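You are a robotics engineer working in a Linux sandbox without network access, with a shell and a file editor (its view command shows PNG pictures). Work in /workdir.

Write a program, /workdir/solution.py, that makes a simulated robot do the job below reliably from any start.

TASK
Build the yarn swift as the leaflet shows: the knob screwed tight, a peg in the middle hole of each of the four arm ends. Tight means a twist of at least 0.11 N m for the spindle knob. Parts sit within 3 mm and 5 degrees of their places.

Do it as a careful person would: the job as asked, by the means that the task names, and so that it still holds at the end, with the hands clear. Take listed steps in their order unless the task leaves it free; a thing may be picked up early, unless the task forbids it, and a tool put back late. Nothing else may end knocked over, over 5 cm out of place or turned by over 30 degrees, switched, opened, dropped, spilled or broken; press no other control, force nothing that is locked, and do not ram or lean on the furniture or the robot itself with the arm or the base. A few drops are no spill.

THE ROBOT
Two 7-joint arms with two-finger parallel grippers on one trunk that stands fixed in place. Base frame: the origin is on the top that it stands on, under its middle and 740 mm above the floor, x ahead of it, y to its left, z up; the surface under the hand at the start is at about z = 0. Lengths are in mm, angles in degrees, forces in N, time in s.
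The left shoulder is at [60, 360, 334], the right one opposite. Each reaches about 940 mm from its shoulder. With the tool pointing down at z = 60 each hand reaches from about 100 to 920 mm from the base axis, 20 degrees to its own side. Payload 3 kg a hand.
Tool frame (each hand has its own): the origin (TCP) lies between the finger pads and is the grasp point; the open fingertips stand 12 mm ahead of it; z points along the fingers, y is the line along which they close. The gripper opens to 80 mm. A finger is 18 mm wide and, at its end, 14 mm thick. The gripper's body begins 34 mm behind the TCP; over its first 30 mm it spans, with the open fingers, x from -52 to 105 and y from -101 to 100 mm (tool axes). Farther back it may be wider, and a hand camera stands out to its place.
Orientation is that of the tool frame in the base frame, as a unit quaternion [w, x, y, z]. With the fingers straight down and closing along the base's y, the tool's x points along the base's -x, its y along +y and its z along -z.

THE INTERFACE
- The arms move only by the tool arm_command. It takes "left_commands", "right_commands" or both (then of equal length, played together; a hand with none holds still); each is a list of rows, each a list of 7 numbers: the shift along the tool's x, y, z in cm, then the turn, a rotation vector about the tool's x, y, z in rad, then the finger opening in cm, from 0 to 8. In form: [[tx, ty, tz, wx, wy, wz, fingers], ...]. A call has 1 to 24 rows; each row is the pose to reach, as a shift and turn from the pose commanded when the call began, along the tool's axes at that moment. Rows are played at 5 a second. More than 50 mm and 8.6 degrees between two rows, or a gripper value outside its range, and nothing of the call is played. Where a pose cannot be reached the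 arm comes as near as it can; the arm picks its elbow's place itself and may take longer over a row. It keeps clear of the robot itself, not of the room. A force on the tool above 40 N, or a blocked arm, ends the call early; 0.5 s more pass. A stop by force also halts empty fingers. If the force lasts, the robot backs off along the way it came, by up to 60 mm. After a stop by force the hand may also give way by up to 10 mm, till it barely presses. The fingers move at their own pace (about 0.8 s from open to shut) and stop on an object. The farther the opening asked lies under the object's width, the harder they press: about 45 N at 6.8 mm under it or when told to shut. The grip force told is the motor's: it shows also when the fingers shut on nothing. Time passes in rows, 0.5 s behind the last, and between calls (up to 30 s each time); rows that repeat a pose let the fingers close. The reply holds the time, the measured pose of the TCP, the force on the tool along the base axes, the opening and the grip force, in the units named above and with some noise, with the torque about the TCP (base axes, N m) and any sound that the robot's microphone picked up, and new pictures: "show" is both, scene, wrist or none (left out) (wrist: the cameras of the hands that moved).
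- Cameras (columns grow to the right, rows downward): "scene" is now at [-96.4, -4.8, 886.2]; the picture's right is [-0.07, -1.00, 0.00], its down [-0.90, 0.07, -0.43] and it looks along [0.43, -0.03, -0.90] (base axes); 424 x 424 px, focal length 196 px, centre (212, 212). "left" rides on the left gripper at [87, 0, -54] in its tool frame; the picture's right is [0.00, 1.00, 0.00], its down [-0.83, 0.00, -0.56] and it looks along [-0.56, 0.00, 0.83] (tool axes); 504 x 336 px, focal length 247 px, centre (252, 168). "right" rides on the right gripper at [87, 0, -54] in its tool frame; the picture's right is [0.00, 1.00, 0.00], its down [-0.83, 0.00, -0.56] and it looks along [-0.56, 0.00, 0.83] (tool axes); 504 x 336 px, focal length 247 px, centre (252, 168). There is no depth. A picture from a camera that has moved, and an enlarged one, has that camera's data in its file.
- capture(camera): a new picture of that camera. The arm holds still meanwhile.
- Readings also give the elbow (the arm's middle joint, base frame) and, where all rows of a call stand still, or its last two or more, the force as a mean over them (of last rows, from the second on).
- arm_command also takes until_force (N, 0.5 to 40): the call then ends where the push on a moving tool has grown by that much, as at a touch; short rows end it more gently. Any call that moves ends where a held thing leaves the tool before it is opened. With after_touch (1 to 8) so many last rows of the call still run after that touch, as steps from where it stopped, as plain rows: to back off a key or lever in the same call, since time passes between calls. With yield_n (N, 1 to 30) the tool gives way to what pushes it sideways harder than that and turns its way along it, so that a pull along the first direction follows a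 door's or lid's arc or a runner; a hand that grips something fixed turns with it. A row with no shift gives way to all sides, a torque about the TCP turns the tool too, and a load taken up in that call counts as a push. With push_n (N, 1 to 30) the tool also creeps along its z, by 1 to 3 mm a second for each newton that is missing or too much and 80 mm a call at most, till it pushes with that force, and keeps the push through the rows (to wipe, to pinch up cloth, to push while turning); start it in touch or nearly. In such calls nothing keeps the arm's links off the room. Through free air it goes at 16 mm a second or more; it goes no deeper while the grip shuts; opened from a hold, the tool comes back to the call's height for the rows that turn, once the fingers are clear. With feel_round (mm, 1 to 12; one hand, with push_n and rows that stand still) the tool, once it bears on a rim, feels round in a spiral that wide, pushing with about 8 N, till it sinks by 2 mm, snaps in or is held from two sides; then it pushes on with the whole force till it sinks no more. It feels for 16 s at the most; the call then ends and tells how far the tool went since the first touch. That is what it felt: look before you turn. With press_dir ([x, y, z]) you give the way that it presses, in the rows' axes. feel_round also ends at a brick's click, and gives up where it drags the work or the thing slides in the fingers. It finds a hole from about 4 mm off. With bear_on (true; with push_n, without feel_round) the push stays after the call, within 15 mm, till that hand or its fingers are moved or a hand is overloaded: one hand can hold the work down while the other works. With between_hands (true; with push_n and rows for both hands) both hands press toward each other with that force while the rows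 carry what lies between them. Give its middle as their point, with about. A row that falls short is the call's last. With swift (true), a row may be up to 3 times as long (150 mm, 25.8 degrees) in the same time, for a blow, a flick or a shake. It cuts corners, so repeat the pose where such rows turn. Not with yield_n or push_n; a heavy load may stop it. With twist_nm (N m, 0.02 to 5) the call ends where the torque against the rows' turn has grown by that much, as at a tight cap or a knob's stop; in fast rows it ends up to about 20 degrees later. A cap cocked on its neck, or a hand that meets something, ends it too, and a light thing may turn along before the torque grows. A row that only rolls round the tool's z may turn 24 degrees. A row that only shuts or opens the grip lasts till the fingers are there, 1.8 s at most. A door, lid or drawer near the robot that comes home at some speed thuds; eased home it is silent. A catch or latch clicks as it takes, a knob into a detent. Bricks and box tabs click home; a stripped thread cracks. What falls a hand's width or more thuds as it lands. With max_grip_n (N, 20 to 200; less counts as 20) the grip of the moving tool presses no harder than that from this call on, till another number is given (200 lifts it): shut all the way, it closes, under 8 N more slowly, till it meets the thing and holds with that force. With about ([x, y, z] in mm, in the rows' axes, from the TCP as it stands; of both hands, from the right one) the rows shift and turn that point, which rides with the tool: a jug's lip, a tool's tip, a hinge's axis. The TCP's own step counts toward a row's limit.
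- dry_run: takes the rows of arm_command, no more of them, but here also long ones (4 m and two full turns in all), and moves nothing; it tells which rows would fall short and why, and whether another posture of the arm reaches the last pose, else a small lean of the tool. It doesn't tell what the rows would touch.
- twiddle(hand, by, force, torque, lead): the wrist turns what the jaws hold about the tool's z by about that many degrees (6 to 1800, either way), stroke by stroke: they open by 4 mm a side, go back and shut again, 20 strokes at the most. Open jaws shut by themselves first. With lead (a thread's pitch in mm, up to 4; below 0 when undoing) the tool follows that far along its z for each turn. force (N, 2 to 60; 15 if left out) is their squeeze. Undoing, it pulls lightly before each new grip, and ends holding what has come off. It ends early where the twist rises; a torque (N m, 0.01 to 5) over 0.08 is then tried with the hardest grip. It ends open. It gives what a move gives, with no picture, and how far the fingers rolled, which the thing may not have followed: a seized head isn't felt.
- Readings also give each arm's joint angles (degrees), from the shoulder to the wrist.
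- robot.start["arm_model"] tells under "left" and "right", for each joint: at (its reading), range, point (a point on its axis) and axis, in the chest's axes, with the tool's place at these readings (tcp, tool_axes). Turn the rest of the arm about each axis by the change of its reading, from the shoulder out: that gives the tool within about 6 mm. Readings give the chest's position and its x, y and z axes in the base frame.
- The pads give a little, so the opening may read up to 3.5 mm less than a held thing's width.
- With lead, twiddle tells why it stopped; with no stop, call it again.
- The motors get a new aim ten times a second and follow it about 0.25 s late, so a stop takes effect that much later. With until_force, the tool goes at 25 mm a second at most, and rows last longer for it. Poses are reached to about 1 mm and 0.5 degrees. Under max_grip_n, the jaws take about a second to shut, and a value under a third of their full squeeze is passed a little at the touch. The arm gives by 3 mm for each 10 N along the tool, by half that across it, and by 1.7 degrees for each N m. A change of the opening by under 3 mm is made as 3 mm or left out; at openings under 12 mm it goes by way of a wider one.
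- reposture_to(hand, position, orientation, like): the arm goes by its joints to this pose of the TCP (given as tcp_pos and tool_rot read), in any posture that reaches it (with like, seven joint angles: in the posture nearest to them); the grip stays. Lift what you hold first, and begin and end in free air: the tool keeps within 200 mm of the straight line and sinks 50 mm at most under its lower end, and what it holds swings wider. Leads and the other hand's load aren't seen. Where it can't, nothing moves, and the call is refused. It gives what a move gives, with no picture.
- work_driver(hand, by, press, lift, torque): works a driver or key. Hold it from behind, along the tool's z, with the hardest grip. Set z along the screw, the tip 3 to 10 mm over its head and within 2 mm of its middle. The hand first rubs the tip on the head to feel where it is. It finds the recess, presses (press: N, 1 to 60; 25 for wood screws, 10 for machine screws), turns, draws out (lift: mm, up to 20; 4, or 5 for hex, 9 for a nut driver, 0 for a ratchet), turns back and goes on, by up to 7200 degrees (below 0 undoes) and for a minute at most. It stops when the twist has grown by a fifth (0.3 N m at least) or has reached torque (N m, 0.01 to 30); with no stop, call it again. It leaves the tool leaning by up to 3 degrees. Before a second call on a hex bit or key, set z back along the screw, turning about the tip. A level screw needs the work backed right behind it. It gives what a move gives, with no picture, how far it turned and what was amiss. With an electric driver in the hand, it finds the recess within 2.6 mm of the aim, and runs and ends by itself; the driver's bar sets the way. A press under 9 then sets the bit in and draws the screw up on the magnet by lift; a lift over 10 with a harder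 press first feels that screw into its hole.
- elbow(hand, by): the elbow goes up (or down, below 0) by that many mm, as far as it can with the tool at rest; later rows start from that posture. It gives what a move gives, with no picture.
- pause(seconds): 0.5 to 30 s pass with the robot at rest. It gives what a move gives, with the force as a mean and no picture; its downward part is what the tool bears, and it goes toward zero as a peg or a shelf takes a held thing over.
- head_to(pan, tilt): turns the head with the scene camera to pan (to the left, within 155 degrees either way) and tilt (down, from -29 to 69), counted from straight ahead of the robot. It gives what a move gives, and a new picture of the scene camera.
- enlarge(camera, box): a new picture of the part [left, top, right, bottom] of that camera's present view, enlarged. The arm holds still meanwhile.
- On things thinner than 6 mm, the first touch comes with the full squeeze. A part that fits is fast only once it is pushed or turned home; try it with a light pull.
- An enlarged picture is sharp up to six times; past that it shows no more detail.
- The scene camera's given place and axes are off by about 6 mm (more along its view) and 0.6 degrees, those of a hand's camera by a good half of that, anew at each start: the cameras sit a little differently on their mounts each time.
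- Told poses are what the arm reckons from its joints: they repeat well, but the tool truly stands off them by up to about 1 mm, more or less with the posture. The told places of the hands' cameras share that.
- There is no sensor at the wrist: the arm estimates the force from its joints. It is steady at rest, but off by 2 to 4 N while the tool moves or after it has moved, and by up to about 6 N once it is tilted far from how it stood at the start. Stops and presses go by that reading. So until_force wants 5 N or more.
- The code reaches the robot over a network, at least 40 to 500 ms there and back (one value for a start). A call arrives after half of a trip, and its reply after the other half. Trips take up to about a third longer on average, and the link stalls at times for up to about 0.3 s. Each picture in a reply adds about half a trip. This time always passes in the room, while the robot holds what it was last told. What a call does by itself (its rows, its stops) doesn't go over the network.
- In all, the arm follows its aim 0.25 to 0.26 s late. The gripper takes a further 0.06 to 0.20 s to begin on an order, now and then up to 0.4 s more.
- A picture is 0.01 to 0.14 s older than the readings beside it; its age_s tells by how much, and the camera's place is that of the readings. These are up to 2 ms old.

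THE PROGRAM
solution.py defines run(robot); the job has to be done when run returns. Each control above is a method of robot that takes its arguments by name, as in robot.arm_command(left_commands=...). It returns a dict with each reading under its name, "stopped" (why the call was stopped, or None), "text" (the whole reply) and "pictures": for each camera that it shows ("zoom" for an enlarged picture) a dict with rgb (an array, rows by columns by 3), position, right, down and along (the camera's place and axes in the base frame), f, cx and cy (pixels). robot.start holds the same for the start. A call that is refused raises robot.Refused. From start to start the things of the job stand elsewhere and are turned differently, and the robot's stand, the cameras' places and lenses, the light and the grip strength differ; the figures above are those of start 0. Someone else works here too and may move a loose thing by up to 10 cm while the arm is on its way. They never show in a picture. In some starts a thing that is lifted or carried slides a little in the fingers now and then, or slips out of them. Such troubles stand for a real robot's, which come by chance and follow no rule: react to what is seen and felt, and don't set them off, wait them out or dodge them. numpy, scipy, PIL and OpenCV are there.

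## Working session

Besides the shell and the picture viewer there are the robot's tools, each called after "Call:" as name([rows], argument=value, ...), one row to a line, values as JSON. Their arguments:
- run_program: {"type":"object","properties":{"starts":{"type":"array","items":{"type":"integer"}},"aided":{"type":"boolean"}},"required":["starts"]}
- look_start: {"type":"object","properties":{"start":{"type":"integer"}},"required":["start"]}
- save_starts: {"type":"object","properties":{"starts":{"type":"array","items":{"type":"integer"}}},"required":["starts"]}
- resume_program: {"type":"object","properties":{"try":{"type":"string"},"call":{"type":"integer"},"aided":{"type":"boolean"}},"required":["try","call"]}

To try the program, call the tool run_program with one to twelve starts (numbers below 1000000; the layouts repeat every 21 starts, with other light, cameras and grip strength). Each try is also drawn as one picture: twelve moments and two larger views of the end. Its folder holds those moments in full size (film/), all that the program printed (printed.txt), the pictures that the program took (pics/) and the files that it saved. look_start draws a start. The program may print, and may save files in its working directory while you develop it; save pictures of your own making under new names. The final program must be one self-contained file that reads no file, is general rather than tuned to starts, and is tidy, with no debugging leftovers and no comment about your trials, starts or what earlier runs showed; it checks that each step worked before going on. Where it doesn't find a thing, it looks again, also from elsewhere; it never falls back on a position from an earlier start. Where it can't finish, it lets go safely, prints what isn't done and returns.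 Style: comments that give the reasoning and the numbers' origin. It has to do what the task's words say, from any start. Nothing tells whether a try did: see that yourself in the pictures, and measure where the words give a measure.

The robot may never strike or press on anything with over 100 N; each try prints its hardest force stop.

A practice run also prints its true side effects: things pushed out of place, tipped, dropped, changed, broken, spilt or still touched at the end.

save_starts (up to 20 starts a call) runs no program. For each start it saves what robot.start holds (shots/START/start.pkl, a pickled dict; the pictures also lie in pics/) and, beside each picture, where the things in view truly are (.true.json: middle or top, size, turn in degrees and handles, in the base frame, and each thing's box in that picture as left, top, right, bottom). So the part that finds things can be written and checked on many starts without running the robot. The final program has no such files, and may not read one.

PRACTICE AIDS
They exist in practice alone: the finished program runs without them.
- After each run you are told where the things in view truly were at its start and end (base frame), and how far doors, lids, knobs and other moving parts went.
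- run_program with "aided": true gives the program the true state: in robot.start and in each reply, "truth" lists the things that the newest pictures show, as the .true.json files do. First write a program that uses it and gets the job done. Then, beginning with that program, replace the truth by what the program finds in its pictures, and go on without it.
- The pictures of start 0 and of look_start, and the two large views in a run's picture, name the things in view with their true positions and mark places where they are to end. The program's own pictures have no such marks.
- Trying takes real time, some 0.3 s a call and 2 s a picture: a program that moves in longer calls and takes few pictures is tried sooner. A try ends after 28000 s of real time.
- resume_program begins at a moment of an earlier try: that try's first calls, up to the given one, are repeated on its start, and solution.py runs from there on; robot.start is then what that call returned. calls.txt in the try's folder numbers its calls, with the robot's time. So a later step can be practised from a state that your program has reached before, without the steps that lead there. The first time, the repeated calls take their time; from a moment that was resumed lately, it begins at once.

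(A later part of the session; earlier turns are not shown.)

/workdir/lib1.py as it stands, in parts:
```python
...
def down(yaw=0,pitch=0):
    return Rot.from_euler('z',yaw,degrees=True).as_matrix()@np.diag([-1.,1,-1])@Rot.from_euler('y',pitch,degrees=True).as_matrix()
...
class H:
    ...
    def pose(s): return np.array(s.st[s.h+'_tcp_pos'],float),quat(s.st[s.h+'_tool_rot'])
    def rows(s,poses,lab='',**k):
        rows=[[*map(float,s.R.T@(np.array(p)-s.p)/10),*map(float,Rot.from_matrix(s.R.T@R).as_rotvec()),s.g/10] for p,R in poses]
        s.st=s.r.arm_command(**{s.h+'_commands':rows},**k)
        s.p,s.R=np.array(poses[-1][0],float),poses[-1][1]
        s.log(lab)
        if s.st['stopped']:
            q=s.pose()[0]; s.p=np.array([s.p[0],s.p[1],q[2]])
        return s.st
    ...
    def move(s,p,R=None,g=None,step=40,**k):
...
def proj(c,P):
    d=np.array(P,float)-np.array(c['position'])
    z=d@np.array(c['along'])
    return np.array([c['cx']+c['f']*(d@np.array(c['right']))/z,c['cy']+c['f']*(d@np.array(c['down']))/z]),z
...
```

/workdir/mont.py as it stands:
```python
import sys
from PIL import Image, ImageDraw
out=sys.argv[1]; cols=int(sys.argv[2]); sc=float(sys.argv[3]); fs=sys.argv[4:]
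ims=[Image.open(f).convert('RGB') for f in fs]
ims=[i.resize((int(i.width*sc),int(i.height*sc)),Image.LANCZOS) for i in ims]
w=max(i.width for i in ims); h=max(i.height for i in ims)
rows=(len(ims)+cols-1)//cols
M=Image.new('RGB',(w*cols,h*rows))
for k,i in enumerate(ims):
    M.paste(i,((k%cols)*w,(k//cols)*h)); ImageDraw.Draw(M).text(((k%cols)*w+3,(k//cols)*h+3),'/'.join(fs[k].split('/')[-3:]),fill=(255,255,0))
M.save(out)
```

Call:
save_starts(starts=[21,22,23,24,25,26,27,28,29,30,42,43,44,45,46,47,48,49,50,51])

```text
shots/21: start.pkl, pics/000_scene.true.json, pics/000_right.true.json, pics/000_left.true.json
shots/22: start.pkl, pics/000_scene.true.json, pics/000_right.true.json, pics/000_left.true.json
shots/23: start.pkl, pics/000_scene.true.json, pics/000_right.true.json, pics/000_left.true.json
shots/24: start.pkl, 
shots/25: start.pkl, pics/000_scene.true.json, pics/000_right.true.json, pics/000_left.true.json
shots/26: start.pkl, pics/000_scene.true.json, pics/000_right.true.json, pics/000_left.true.json
shots/27: start.pkl, pics/000_scene.true.json, pics/000_right.true.json, pics/000_left.true.json
shots/28: start.pkl, pics/000_scene.true.json, pics/000_right.true.json, pics/000_left.true.json
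shots/29: start.pkl, pics/000_scene.true.json, pics/000_right.true.json, pics/000_left.true.json
shots/30: start.pkl, pics/000_scene.true.json, pics/000_right.true.json, pics/000_left.true.json
shots/42: start.pkl, pics/000_scene.true.json, pics/000_right.true.json, pics/000_left.true.json
shots/43: start.pkl, pics/000_scene.true.json, pics/000_right.true.json, pics/000_left.true.json
shots/44: start.pkl, pics/000_scene.true.json, pics/000_right.true.json, pics/000_left.true.json
shots/45: start.pkl, 
shots/46: start.pkl, pics/000_scene.true.json, pics/000_right.true.json, pics/000_left.true.json
shots/47: start.pkl, pics/000_scene.true.json, pics/000_right.true.json, pics/000_left.true.json
shots/48: start.pkl, pics/000_scene.true.json, pics/000_right.true.json, pics/000_left.true.json
shots/49: start.pkl, pics/000_scene.true.json, pics/000_right.true.json, pics/000_left.true.json
shots/50: start.pkl, pics/000_scene.true.json, pics/000_right.true.json, pics/000_left.true.json
shots/51: start.pkl, pics/000_scene.true.json, pics/000_right.true.json, pics/000_left.true.json
```

```bash
cd /workdir; python3 mont.py /tmp/b.png 6 0.6 shots/{1,3,6,7,8,24,25,26,27,45,46,49}/pics/000_scene.png shots/{3,24,45,26,47,50}/pics/000_right.png
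```

```text
(no output)
```

View /tmp/b.png

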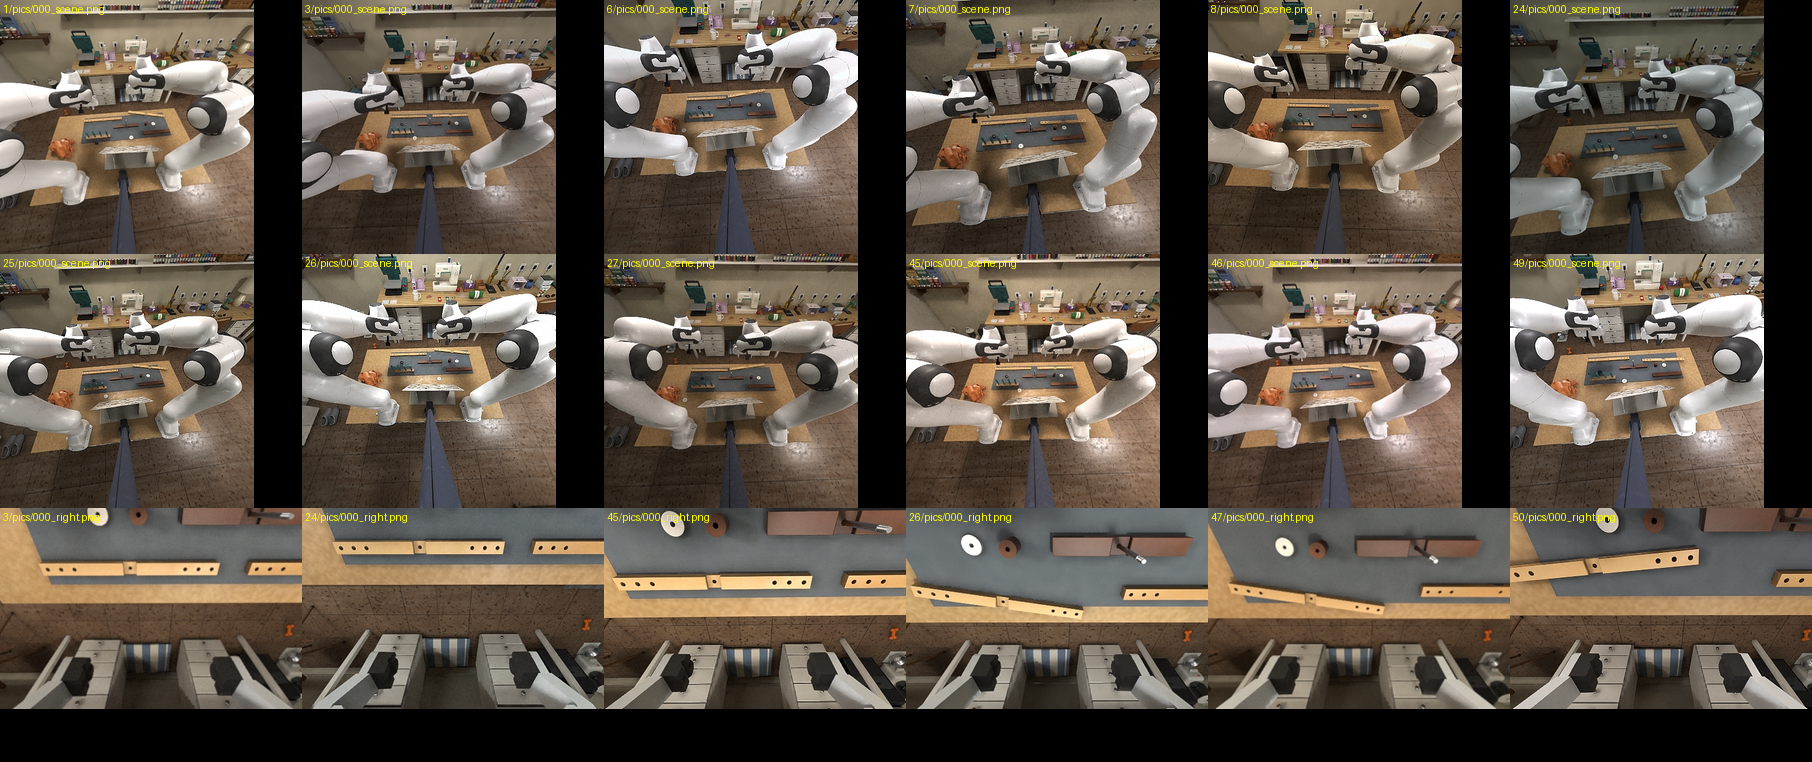

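```bash
cd /workdir; cat > t_gather.py <<'E'
import pickle
H.log=lambda s,lab='':None
def run(robot):
    D=[]
    hs={'left':H(robot,'left'),'right':H(robot,'right')}
    def keep(lab,pic,h=None,st=None,truth=None):
        D.append(dict(lab=lab,pic=pic,h=h,tcp=st and st[h+'_tcp_pos'],rot=st and st[h+'_tool_rot'],g=st and st[h+'_grip_width'],j=st and st[h+'_joint angles'],truth=truth))
    def park(h):
        s=1 if h=='left' else -1
        a=hs[h]; a.move([a.p[0],a.p[1],max(a.p[2],260)]); a.move([480,s*400,300],down(-s*45)); a.move([420,s*620,330],down(0)); print(h,a.st[h+'_joint angles'],a.st['stopped'])
    for h in hs: park(h)
    r=robot.capture(camera='scene'); c=r['pictures']['scene']; keep('scene',c,truth=r.get('truth')); T=r.get('truth') or []
    for y in (-400,0,400):
        U=np.array([proj(c,[x,y+dy,0])[0] for x in (230,720) for dy in (-230,230)])
        r=robot.enlarge(camera='scene',box=[*map(float,np.clip(U.min(0),0,424)),*map(float,np.clip(U.max(0),0,424))]); keep('tile',r['pictures']['zoom'])
    F=[t for t in T if 'with spindle' in t['name']]
    y0=F[0]['centre'][1] if F else -20
    def view(h,P,dist,yaw,pitch,lab):
        a=hs[h]; R=down(yaw,pitch); p=np.array(P,float)-R@(np.array([87,0,-54.])+np.array([-0.5616,0,0.8274])*dist)
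        a.move(p,R); a.rows([(a.p,a.R)],show='wrist'); keep(lab,a.st['pictures'][h],h,a.st,a.st.get('truth'))
        if np.linalg.norm(a.pose()[0]-p)>3: print('short',h,lab,yaw,pitch,a.st[h+'_joint angles'])
    for h,s in (('right',1),('left',-1)):
        hs[h].move([500,-s*250,260],down(0))
        for yaw,pitch,dist in ((0,34,230),(0,0,270),(90,0,270),(90,34,320),(180,34,230),(180,0,270),(90,20,230)):
            view(h,[515,y0,33],dist,s*yaw,pitch,'cal')
        for t in T:
            if any(k in t['name'] for k in ('arm','washer','spacer','knob','cross')) and (t['centre'][1]<y0+60)==(h=='right'):
                view(h,t['centre'],270,s*90 if t['centre'][0]>400 else 0,34,'hover '+t['name'])
        if h=='left': view(h,[415,y0+277,80],220,0,10,'hover pegs')
        view(h,[480,y0-s*280,11],420,0,34,'high')
        park(h)
    pickle.dump(D,open('data.pkl','wb'))
E
cat lib1.py t_gather.py > solution.py
```

```text
(no output)
```

Call:
run_program(starts=[1,8,26,27,49,23], aided=true)

```text
start 1: the program ran to its end; ended at 120 s after 66 calls; force stops 0; side effects: none; picture: runs/018_start1/film.png
truly, at the start (base frame, mm): cross foot middle [410.0, -365.0, 22.0], turned 90.0 degrees; swift spacer middle [515.0, -280.0, 31.0], turned 90.0 degrees; swift arm middle [651.0, -310.0, 20.0], turned 75.0 degrees; nylon washer middle [515.0, -360.0, 15.0], turned 90.0 degrees; swift arm middle [620.0, 166.0, 20.0], turned 90.0 degrees; nylon washer middle [377.0, -107.0, 15.0], turned 89.0 degrees; yarn peg middle [415.0, 120.0, 66.0], turned 90.0 degrees; yarn peg middle [415.0, 178.0, 66.0], turned 90.0 degrees; yarn peg middle [415.0, 236.0, 66.0], turned 90.0 degrees; yarn peg middle [415.0, 294.0, 66.0], turned 90.0 degrees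; spindle knob middle [353.0, 222.0, 12.0], turned -62.0 degrees; swift foot with spindle middle [515.0, -70.0, 67.0], turned 90.0 degrees; grey project board middle [515.0, -70.0, 16.0], turned 90.0 degrees; orange t-shirt middle [339.0, 519.0, 31.0], its own corners (two of the hem, then the upper outer ends) [[327.0, 551.0, 9.0], [320.0, 525.0, 1.0], [252.0, 461.0, 1.0], [438.0, 546.0, 2.0]], the middle of its top edge [355.0, 475.0, 2.0], 22% lying open
truly, at the end (base frame, mm): cross foot middle [410.0, -365.0, 22.0], turned 90.0 degrees; swift spacer middle [515.0, -280.0, 31.0], turned 90.0 degrees; swift arm middle [651.0, -310.0, 20.0], turned 75.0 degrees; nylon washer middle [515.0, -360.0, 15.0], turned 90.0 degrees; swift arm middle [620.0, 166.0, 20.0], turned 90.0 degrees; nylon washer middle [377.0, -107.0, 15.0], turned 89.0 degrees; yarn peg middle [415.0, 120.0, 66.0], turned 90.0 degrees; yarn peg middle [415.0, 178.0, 66.0], turned 90.0 degrees; yarn peg middle [415.0, 236.0, 66.0], turned 90.0 degrees; yarn peg middle [415.0, 294.0, 66.0], turned 90.0 degrees; spindle knob middle [353.0, 222.0, 12.0], turned -62.0 degrees; orange t-shirt middle [339.0, 519.0, 31.0], its own corners (two of the hem, then the upper outer ends) [[327.0, 551.0, 9.0], [320.0, 525.0, 1.0], [252.0, 461.0, 1.0], [438.0, 546.0, 2.0]], the middle of its top edge [355.0, 475.0, 2.0], 22% lying open
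left [-12.8, -19.0, -21.9, 137.8, -7.9, 60.3, -29.5] None
right [-10.5, -19.4, -23.9, 138.0, -9.0, 60.1, -28.9] None
right [-11.4, -19.2, -23.1, 137.9, -8.7, 60.2, -28.9] None
left [-12.1, -19.2, -22.3, 138.0, -8.3, 59.8, -29.2] None

start 8: the program ran to its end; ended at 101 s after 66 calls; force stops 0; side effects: none; picture: runs/018_start8/film.png
truly, at the start (base frame, mm): cross foot middle [410.0, -265.0, 22.0], turned 90.0 degrees; swift spacer middle [515.0, -180.0, 31.0], turned 90.0 degrees; swift arm middle [592.0, -300.0, 20.0], turned 95.0 degrees; nylon washer middle [515.0, -260.0, 15.0], turned 90.0 degrees; swift arm middle [620.0, 266.0, 20.0], turned 90.0 degrees; nylon washer middle [362.0, 474.0, 13.0], turned -114.0 degrees; yarn peg middle [415.0, 220.0, 66.0], turned 90.0 degrees; yarn peg middle [415.0, 278.0, 66.0], turned 90.0 degrees; yarn peg middle [415.0, 336.0, 66.0], turned 90.0 degrees; yarn peg middle [415.0, 394.0, 66.0], turned 90.0 degrees; spindle knob middle [515.0, 330.0, 22.0], turned 90.0 degrees; orange t-shirt middle [338.0, 619.0, 31.0], its own corners (two of the hem, then the upper outer ends) [[327.0, 651.0, 9.0], [320.0, 625.0, 1.0], [252.0, 561.0, 1.0], [438.0, 647.0, 2.0]], the middle of its top edge [355.0, 576.0, 2.0], 22% lying open; swift foot with spindle middle [515.0, 30.0, 67.0], turned 90.0 degrees; grey project board middle [515.0, 30.0, 16.0], turned 90.0 degrees
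truly, at the end (base frame, mm): cross foot middle [410.0, -265.0, 22.0], turned 90.0 degrees; swift spacer middle [515.0, -180.0, 31.0], turned 90.0 degrees; swift arm middle [592.0, -300.0, 20.0], turned 95.0 degrees; nylon washer middle [515.0, -260.0, 15.0], turned 90.0 degrees; swift arm middle [620.0, 266.0, 20.0], turned 90.0 degrees; nylon washer middle [362.0, 474.0, 13.0], turned -114.0 degrees; yarn peg middle [415.0, 220.0, 66.0], turned 90.0 degrees; yarn peg middle [415.0, 278.0, 66.0], turned 90.0 degrees; yarn peg middle [415.0, 336.0, 66.0], turned 90.0 degrees; yarn peg middle [415.0, 394.0, 66.0], turned 90.0 degrees; spindle knob middle [515.0, 330.0, 22.0], turned 90.0 degrees; orange t-shirt middle [338.0, 619.0, 31.0], its own corners (two of the hem, then the upper outer ends) [[327.0, 651.0, 9.0], [320.0, 625.0, 1.0], [252.0, 561.0, 1.0], [438.0, 647.0, 2.0]], the middle of its top edge [355.0, 576.0, 2.0], 22% lying open
left [-20.6, -18.2, -14.5, 137.9, -4.9, 59.9, -31.7] None
right [-15.0, -18.7, -19.8, 137.9, -6.9, 60.0, -30.3] None
right [-14.1, -18.8, -20.6, 137.9, -7.5, 60.0, -30.0] None
left [-18.3, -18.3, -16.7, 137.8, -5.8, 60.0, -31.0] None

start 26: the program ran to its end; ended at 99 s after 64 calls; force stops 0; side effects: none; picture: runs/018_start26/film.png
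truly, at the start (base frame, mm): cross foot middle [410.0, -315.0, 22.0], turned 90.0 degrees; swift spacer middle [515.0, -230.0, 31.0], turned 90.0 degrees; swift arm middle [645.0, -274.0, 20.0], turned 80.0 degrees; nylon washer middle [515.0, -310.0, 15.0], turned 90.0 degrees; swift arm middle [620.0, 216.0, 20.0], turned 90.0 degrees; yarn peg middle [415.0, 344.0, 66.0], turned 90.0 degrees; spindle knob middle [515.0, 280.0, 22.0], turned 90.0 degrees; swift foot with spindle middle [515.0, -20.0, 67.0], turned 90.0 degrees; grey project board middle [515.0, -20.0, 16.0], turned 90.0 degrees; orange t-shirt middle [338.0, 569.0, 31.0], its own corners (two of the hem, then the upper outer ends) [[327.0, 601.0, 9.0], [320.0, 575.0, 1.0], [252.0, 511.0, 1.0], [438.0, 597.0, 2.0]], the middle of its top edge [355.0, 526.0, 2.0], 22% lying open; yarn swift leaflet middle [164.0, -28.0, 133.0], turned 88.0 degrees
truly, at the end (base frame, mm): cross foot middle [410.0, -315.0, 22.0], turned 90.0 degrees; swift spacer middle [515.0, -230.0, 31.0], turned 90.0 degrees; swift arm middle [645.0, -274.0, 20.0], turned 80.0 degrees; nylon washer middle [515.0, -310.0, 15.0], turned 90.0 degrees; swift arm middle [620.0, 216.0, 20.0], turned 90.0 degrees; nylon washer middle [319.0, -105.0, 4.0], turned -86.0 degrees; yarn peg middle [415.0, 170.0, 66.0], turned 90.0 degrees; yarn peg middle [415.0, 228.0, 66.0], turned 90.0 degrees; yarn peg middle [415.0, 286.0, 66.0], turned 90.0 degrees; yarn peg middle [415.0, 344.0, 66.0], turned 90.0 degrees; spindle knob middle [515.0, 280.0, 22.0], turned 90.0 degrees; orange t-shirt middle [338.0, 569.0, 31.0], its own corners (two of the hem, then the upper outer ends) [[327.0, 601.0, 9.0], [320.0, 575.0, 1.0], [252.0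, 511.0, 1.0], [438.0, 597.0, 2.0]], the middle of its top edge [355.0, 526.0, 2.0], 22% lying open
left [-14.9, -18.7, -19.7, 137.9, -6.9, 60.0, -30.0] None
right [-9.2, -19.7, -25.1, 138.1, -9.4, 60.0, -28.3] None
right [-7.8, -19.9, -26.4, 137.9, -9.7, 60.4, -28.1] None
left [-13.7, -18.8, -21.0, 137.9, -7.4, 60.1, -29.9] None

start 27: the program ran to its end; ended at 97 s after 64 calls; force stops 0; side effects: none; picture: runs/018_start27/film.png
truly, at the start (base frame, mm): cross foot middle [410.0, -315.0, 22.0], turned 90.0 degrees; swift spacer middle [515.0, -230.0, 31.0], turned 90.0 degrees; swift arm middle [662.0, -204.0, 20.0], turned -81.0 degrees; nylon washer middle [515.0, -310.0, 15.0], turned 90.0 degrees; swift arm middle [620.0, 216.0, 20.0], turned 90.0 degrees; nylon washer middle [286.0, 413.0, 4.0], turned -173.0 degrees; yarn peg middle [415.0, 286.0, 66.0], turned 90.0 degrees; yarn peg middle [415.0, 344.0, 66.0], turned 90.0 degrees; swift foot with spindle middle [515.0, -20.0, 67.0], turned 90.0 degrees; grey project board middle [515.0, -20.0, 16.0], turned 90.0 degrees; yarn swift leaflet middle [192.0, -1.0, 133.0], turned 94.0 degrees
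truly, at the end (base frame, mm): cross foot middle [410.0, -315.0, 22.0], turned 90.0 degrees; swift spacer middle [515.0, -230.0, 31.0], turned 90.0 degrees; swift arm middle [662.0, -204.0, 20.0], turned -81.0 degrees; nylon washer middle [515.0, -310.0, 15.0], turned 90.0 degrees; swift arm middle [620.0, 216.0, 20.0], turned 90.0 degrees; nylon washer middle [286.0, 413.0, 4.0], turned -173.0 degrees; yarn peg middle [415.0, 170.0, 66.0], turned 90.0 degrees; yarn peg middle [415.0, 228.0, 66.0], turned 90.0 degrees; yarn peg middle [415.0, 286.0, 66.0], turned 90.0 degrees; yarn peg middle [415.0, 344.0, 66.0], turned 90.0 degrees; spindle knob middle [515.0, 280.0, 22.0], turned 90.0 degrees; orange t-shirt middle [339.0, 569.0, 31.0], its own corners (two of the hem, then the upper outer ends) [[327.0, 601.0, 9.0], [320.0, 575.0, 1.0], [252.0, 511.0, 1.0], [438.0, 596.0, 2.0]], the middle of its top edge [355.0, 525.0, 2.0], 22% lying open
left [-17.1, -18.4, -17.6, 137.9, -6.2, 59.9, -30.6] None
right [-8.7, -19.7, -25.6, 138.0, -9.5, 60.1, -28.2] None
right [-8.4, -19.6, -25.8, 137.9, -9.4, 60.2, -28.3] None
left [-15.8, -18.5, -18.9, 137.9, -6.6, 59.9, -30.6] None

start 49: the program ran to its end; ended at 111 s after 66 calls; force stops 0; side effects: none; picture: runs/018_start49/film.png
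truly, at the start (base frame, mm): cross foot middle [410.0, -315.0, 22.0], turned 90.0 degrees; swift spacer middle [515.0, -230.0, 31.0], turned 90.0 degrees; swift arm middle [573.0, -312.0, 20.0], turned 88.0 degrees; nylon washer middle [515.0, -310.0, 15.0], turned 90.0 degrees; swift arm middle [620.0, 216.0, 20.0], turned 90.0 degrees; nylon washer middle [374.0, 68.0, 15.0], turned -98.0 degrees; yarn peg middle [415.0, 170.0, 66.0], turned 90.0 degrees; yarn peg middle [415.0, 228.0, 66.0], turned 90.0 degrees; yarn peg middle [415.0, 286.0, 66.0], turned 90.0 degrees; yarn peg middle [415.0, 344.0, 66.0], turned 90.0 degrees; spindle knob middle [481.0, 288.0, 22.0], turned -122.0 degrees; swift foot with spindle middle [515.0, -20.0, 67.0], turned 90.0 degrees; grey project board middle [515.0, -20.0, 16.0], turned 90.0 degrees; yarn swift leaflet middle [202.0, -43.0, 133.0], turned 96.0 degrees
truly, at the end (base frame, mm): cross foot middle [410.0, -315.0, 22.0], turned 90.0 degrees; swift spacer middle [515.0, -230.0, 31.0], turned 90.0 degrees; swift arm middle [573.0, -312.0, 20.0], turned 88.0 degrees; nylon washer middle [515.0, -310.0, 15.0], turned 90.0 degrees; swift arm middle [620.0, 216.0, 20.0], turned 90.0 degrees; nylon washer middle [374.0, 68.0, 15.0], turned -98.0 degrees; yarn peg middle [415.0, 170.0, 66.0], turned 90.0 degrees; yarn peg middle [415.0, 228.0, 66.0], turned 90.0 degrees; yarn peg middle [415.0, 286.0, 66.0], turned 90.0 degrees; yarn peg middle [415.0, 344.0, 66.0], turned 90.0 degrees; spindle knob middle [481.0, 288.0, 22.0], turned -122.0 degrees; orange t-shirt middle [338.0, 569.0, 31.0], its own corners (two of the hem, then the upper outer ends) [[327.0, 601.0, 9.0], [320.0, 575.0, 1.0], [252.0, 511.0, 1.0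], [438.0, 597.0, 2.0]], the middle of its top edge [355.0, 526.0, 2.0], 22% lying open
left [-18.7, -18.4, -16.3, 137.9, -5.8, 59.8, -31.4] None
right [-9.8, -19.4, -24.4, 137.8, -9.2, 60.4, -28.2] None
right [-8.5, -19.7, -25.8, 138.0, -9.7, 60.3, -28.3] None
left [-15.4, -18.4, -19.2, 137.6, -7.0, 60.1, -30.0] None

start 23: the program ran to its end; ended at 105 s after 66 calls; force stops 0; side effects: none; picture: runs/018_start23/film.png
truly, at the start (base frame, mm): cross foot middle [410.0, -315.0, 22.0], turned 90.0 degrees; swift spacer middle [515.0, -230.0, 31.0], turned 90.0 degrees; swift arm middle [601.0, -375.0, 20.0], turned 83.0 degrees; nylon washer middle [515.0, -310.0, 15.0], turned 90.0 degrees; swift arm middle [620.0, 216.0, 20.0], turned 90.0 degrees; nylon washer middle [294.0, 238.0, 4.0], turned -50.0 degrees; spindle knob middle [474.0, 273.0, 22.0], turned 5.0 degrees; swift foot with spindle middle [515.0, -20.0, 67.0], turned 90.0 degrees; grey project board middle [515.0, -20.0, 16.0], turned 90.0 degrees; orange t-shirt middle [339.0, 569.0, 31.0], its own corners (two of the hem, then the upper outer ends) [[327.0, 601.0, 9.0], [320.0, 575.0, 1.0], [252.0, 511.0, 1.0], [438.0, 596.0, 2.0]], the middle of its top edge [355.0, 525.0, 2.0], 22% lying open
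truly, at the end (base frame, mm): cross foot middle [410.0, -315.0, 22.0], turned 90.0 degrees; swift spacer middle [515.0, -230.0, 31.0], turned 90.0 degrees; swift arm middle [601.0, -375.0, 20.0], turned 83.0 degrees; nylon washer middle [515.0, -310.0, 15.0], turned 90.0 degrees; swift arm middle [620.0, 216.0, 20.0], turned 90.0 degrees; nylon washer middle [294.0, 238.0, 4.0], turned -50.0 degrees; yarn peg middle [415.0, 170.0, 66.0], turned 90.0 degrees; yarn peg middle [415.0, 228.0, 66.0], turned 90.0 degrees; yarn peg middle [415.0, 286.0, 66.0], turned 90.0 degrees; yarn peg middle [415.0, 344.0, 66.0], turned 90.0 degrees; spindle knob middle [474.0, 273.0, 22.0], turned 5.0 degrees; orange t-shirt middle [339.0, 569.0, 31.0], its own corners (two of the hem, then the upper outer ends) [[327.0, 601.0, 9.0], [320.0, 575.0, 1.0], [252.0, 511.0, 1.0], [438.0, 596.0, 2.0]], the middle of its top edge [355.0, 525.0, 2.0], 22% lying open
left [-15.5, -18.6, -18.9, 137.8, -7.2, 60.2, -30.0] None
right [-14.0, -19.0, -20.6, 138.1, -7.6, 59.9, -29.7] None
right [-13.9, -18.7, -20.8, 137.8, -7.6, 60.2, -29.8] None
left [-13.7, -18.9, -20.8, 137.8, -7.7, 60.2, -29.6] None
```

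```bash
cd /workdir; python3 - <<'E'
import pickle,numpy as np
from PIL import Image
rows=[]
for s in (1,8,26,27):
    D=pickle.load(open(f'runs/018_start{s}/data.pkl','rb'))
    ims=[np.array(Image.fromarray(np.array(d['pic']['rgb'],np.uint8)).resize((400,400))) for d in D[:4]]
    rows.append(np.hstack([ims[0],ims[3],ims[2],ims[1]]))
    print(s,[ (d['lab'],np.array(d['pic']['rgb']).shape,round(d['pic']['f'])) for d in D[:5]], D[0]['pic']['position'],type(D[0]['pic']['rgb']))
Image.fromarray(np.vstack(rows[:3])).save('/tmp/a.png')
E
```

```text
1 [('scene', (424, 424, 3), 169), ('tile', (424, 424, 3), 774), ('tile', (424, 424, 3), 851), ('tile', (424, 424, 3), 796), ('cal', (336, 504, 3), 247)] [-86.8  -7.7 895.7] <class 'numpy.ndarray'>
8 [('scene', (424, 424, 3), 193), ('tile', (424, 424, 3), 806), ('tile', (424, 424, 3), 860), ('tile', (424, 424, 3), 795), ('cal', (336, 504, 3), 247)] [-91.1   2.  890.8] <class 'numpy.ndarray'>
26 [('scene', (424, 424, 3), 161), ('tile', (424, 424, 3), 809), ('tile', (424, 424, 3), 867), ('tile', (424, 424, 3), 821), ('cal', (336, 504, 3), 247)] [-98.1  -1.3 884.6] <class 'numpy.ndarray'>
27 [('scene', (424, 424, 3), 169), ('tile', (424, 424, 3), 784), ('tile', (424, 424, 3), 852), ('tile', (424, 424, 3), 790), ('cal', (336, 504, 3), 247)] [-87.2  -2.1 894.9] <class 'numpy.ndarray'>
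```

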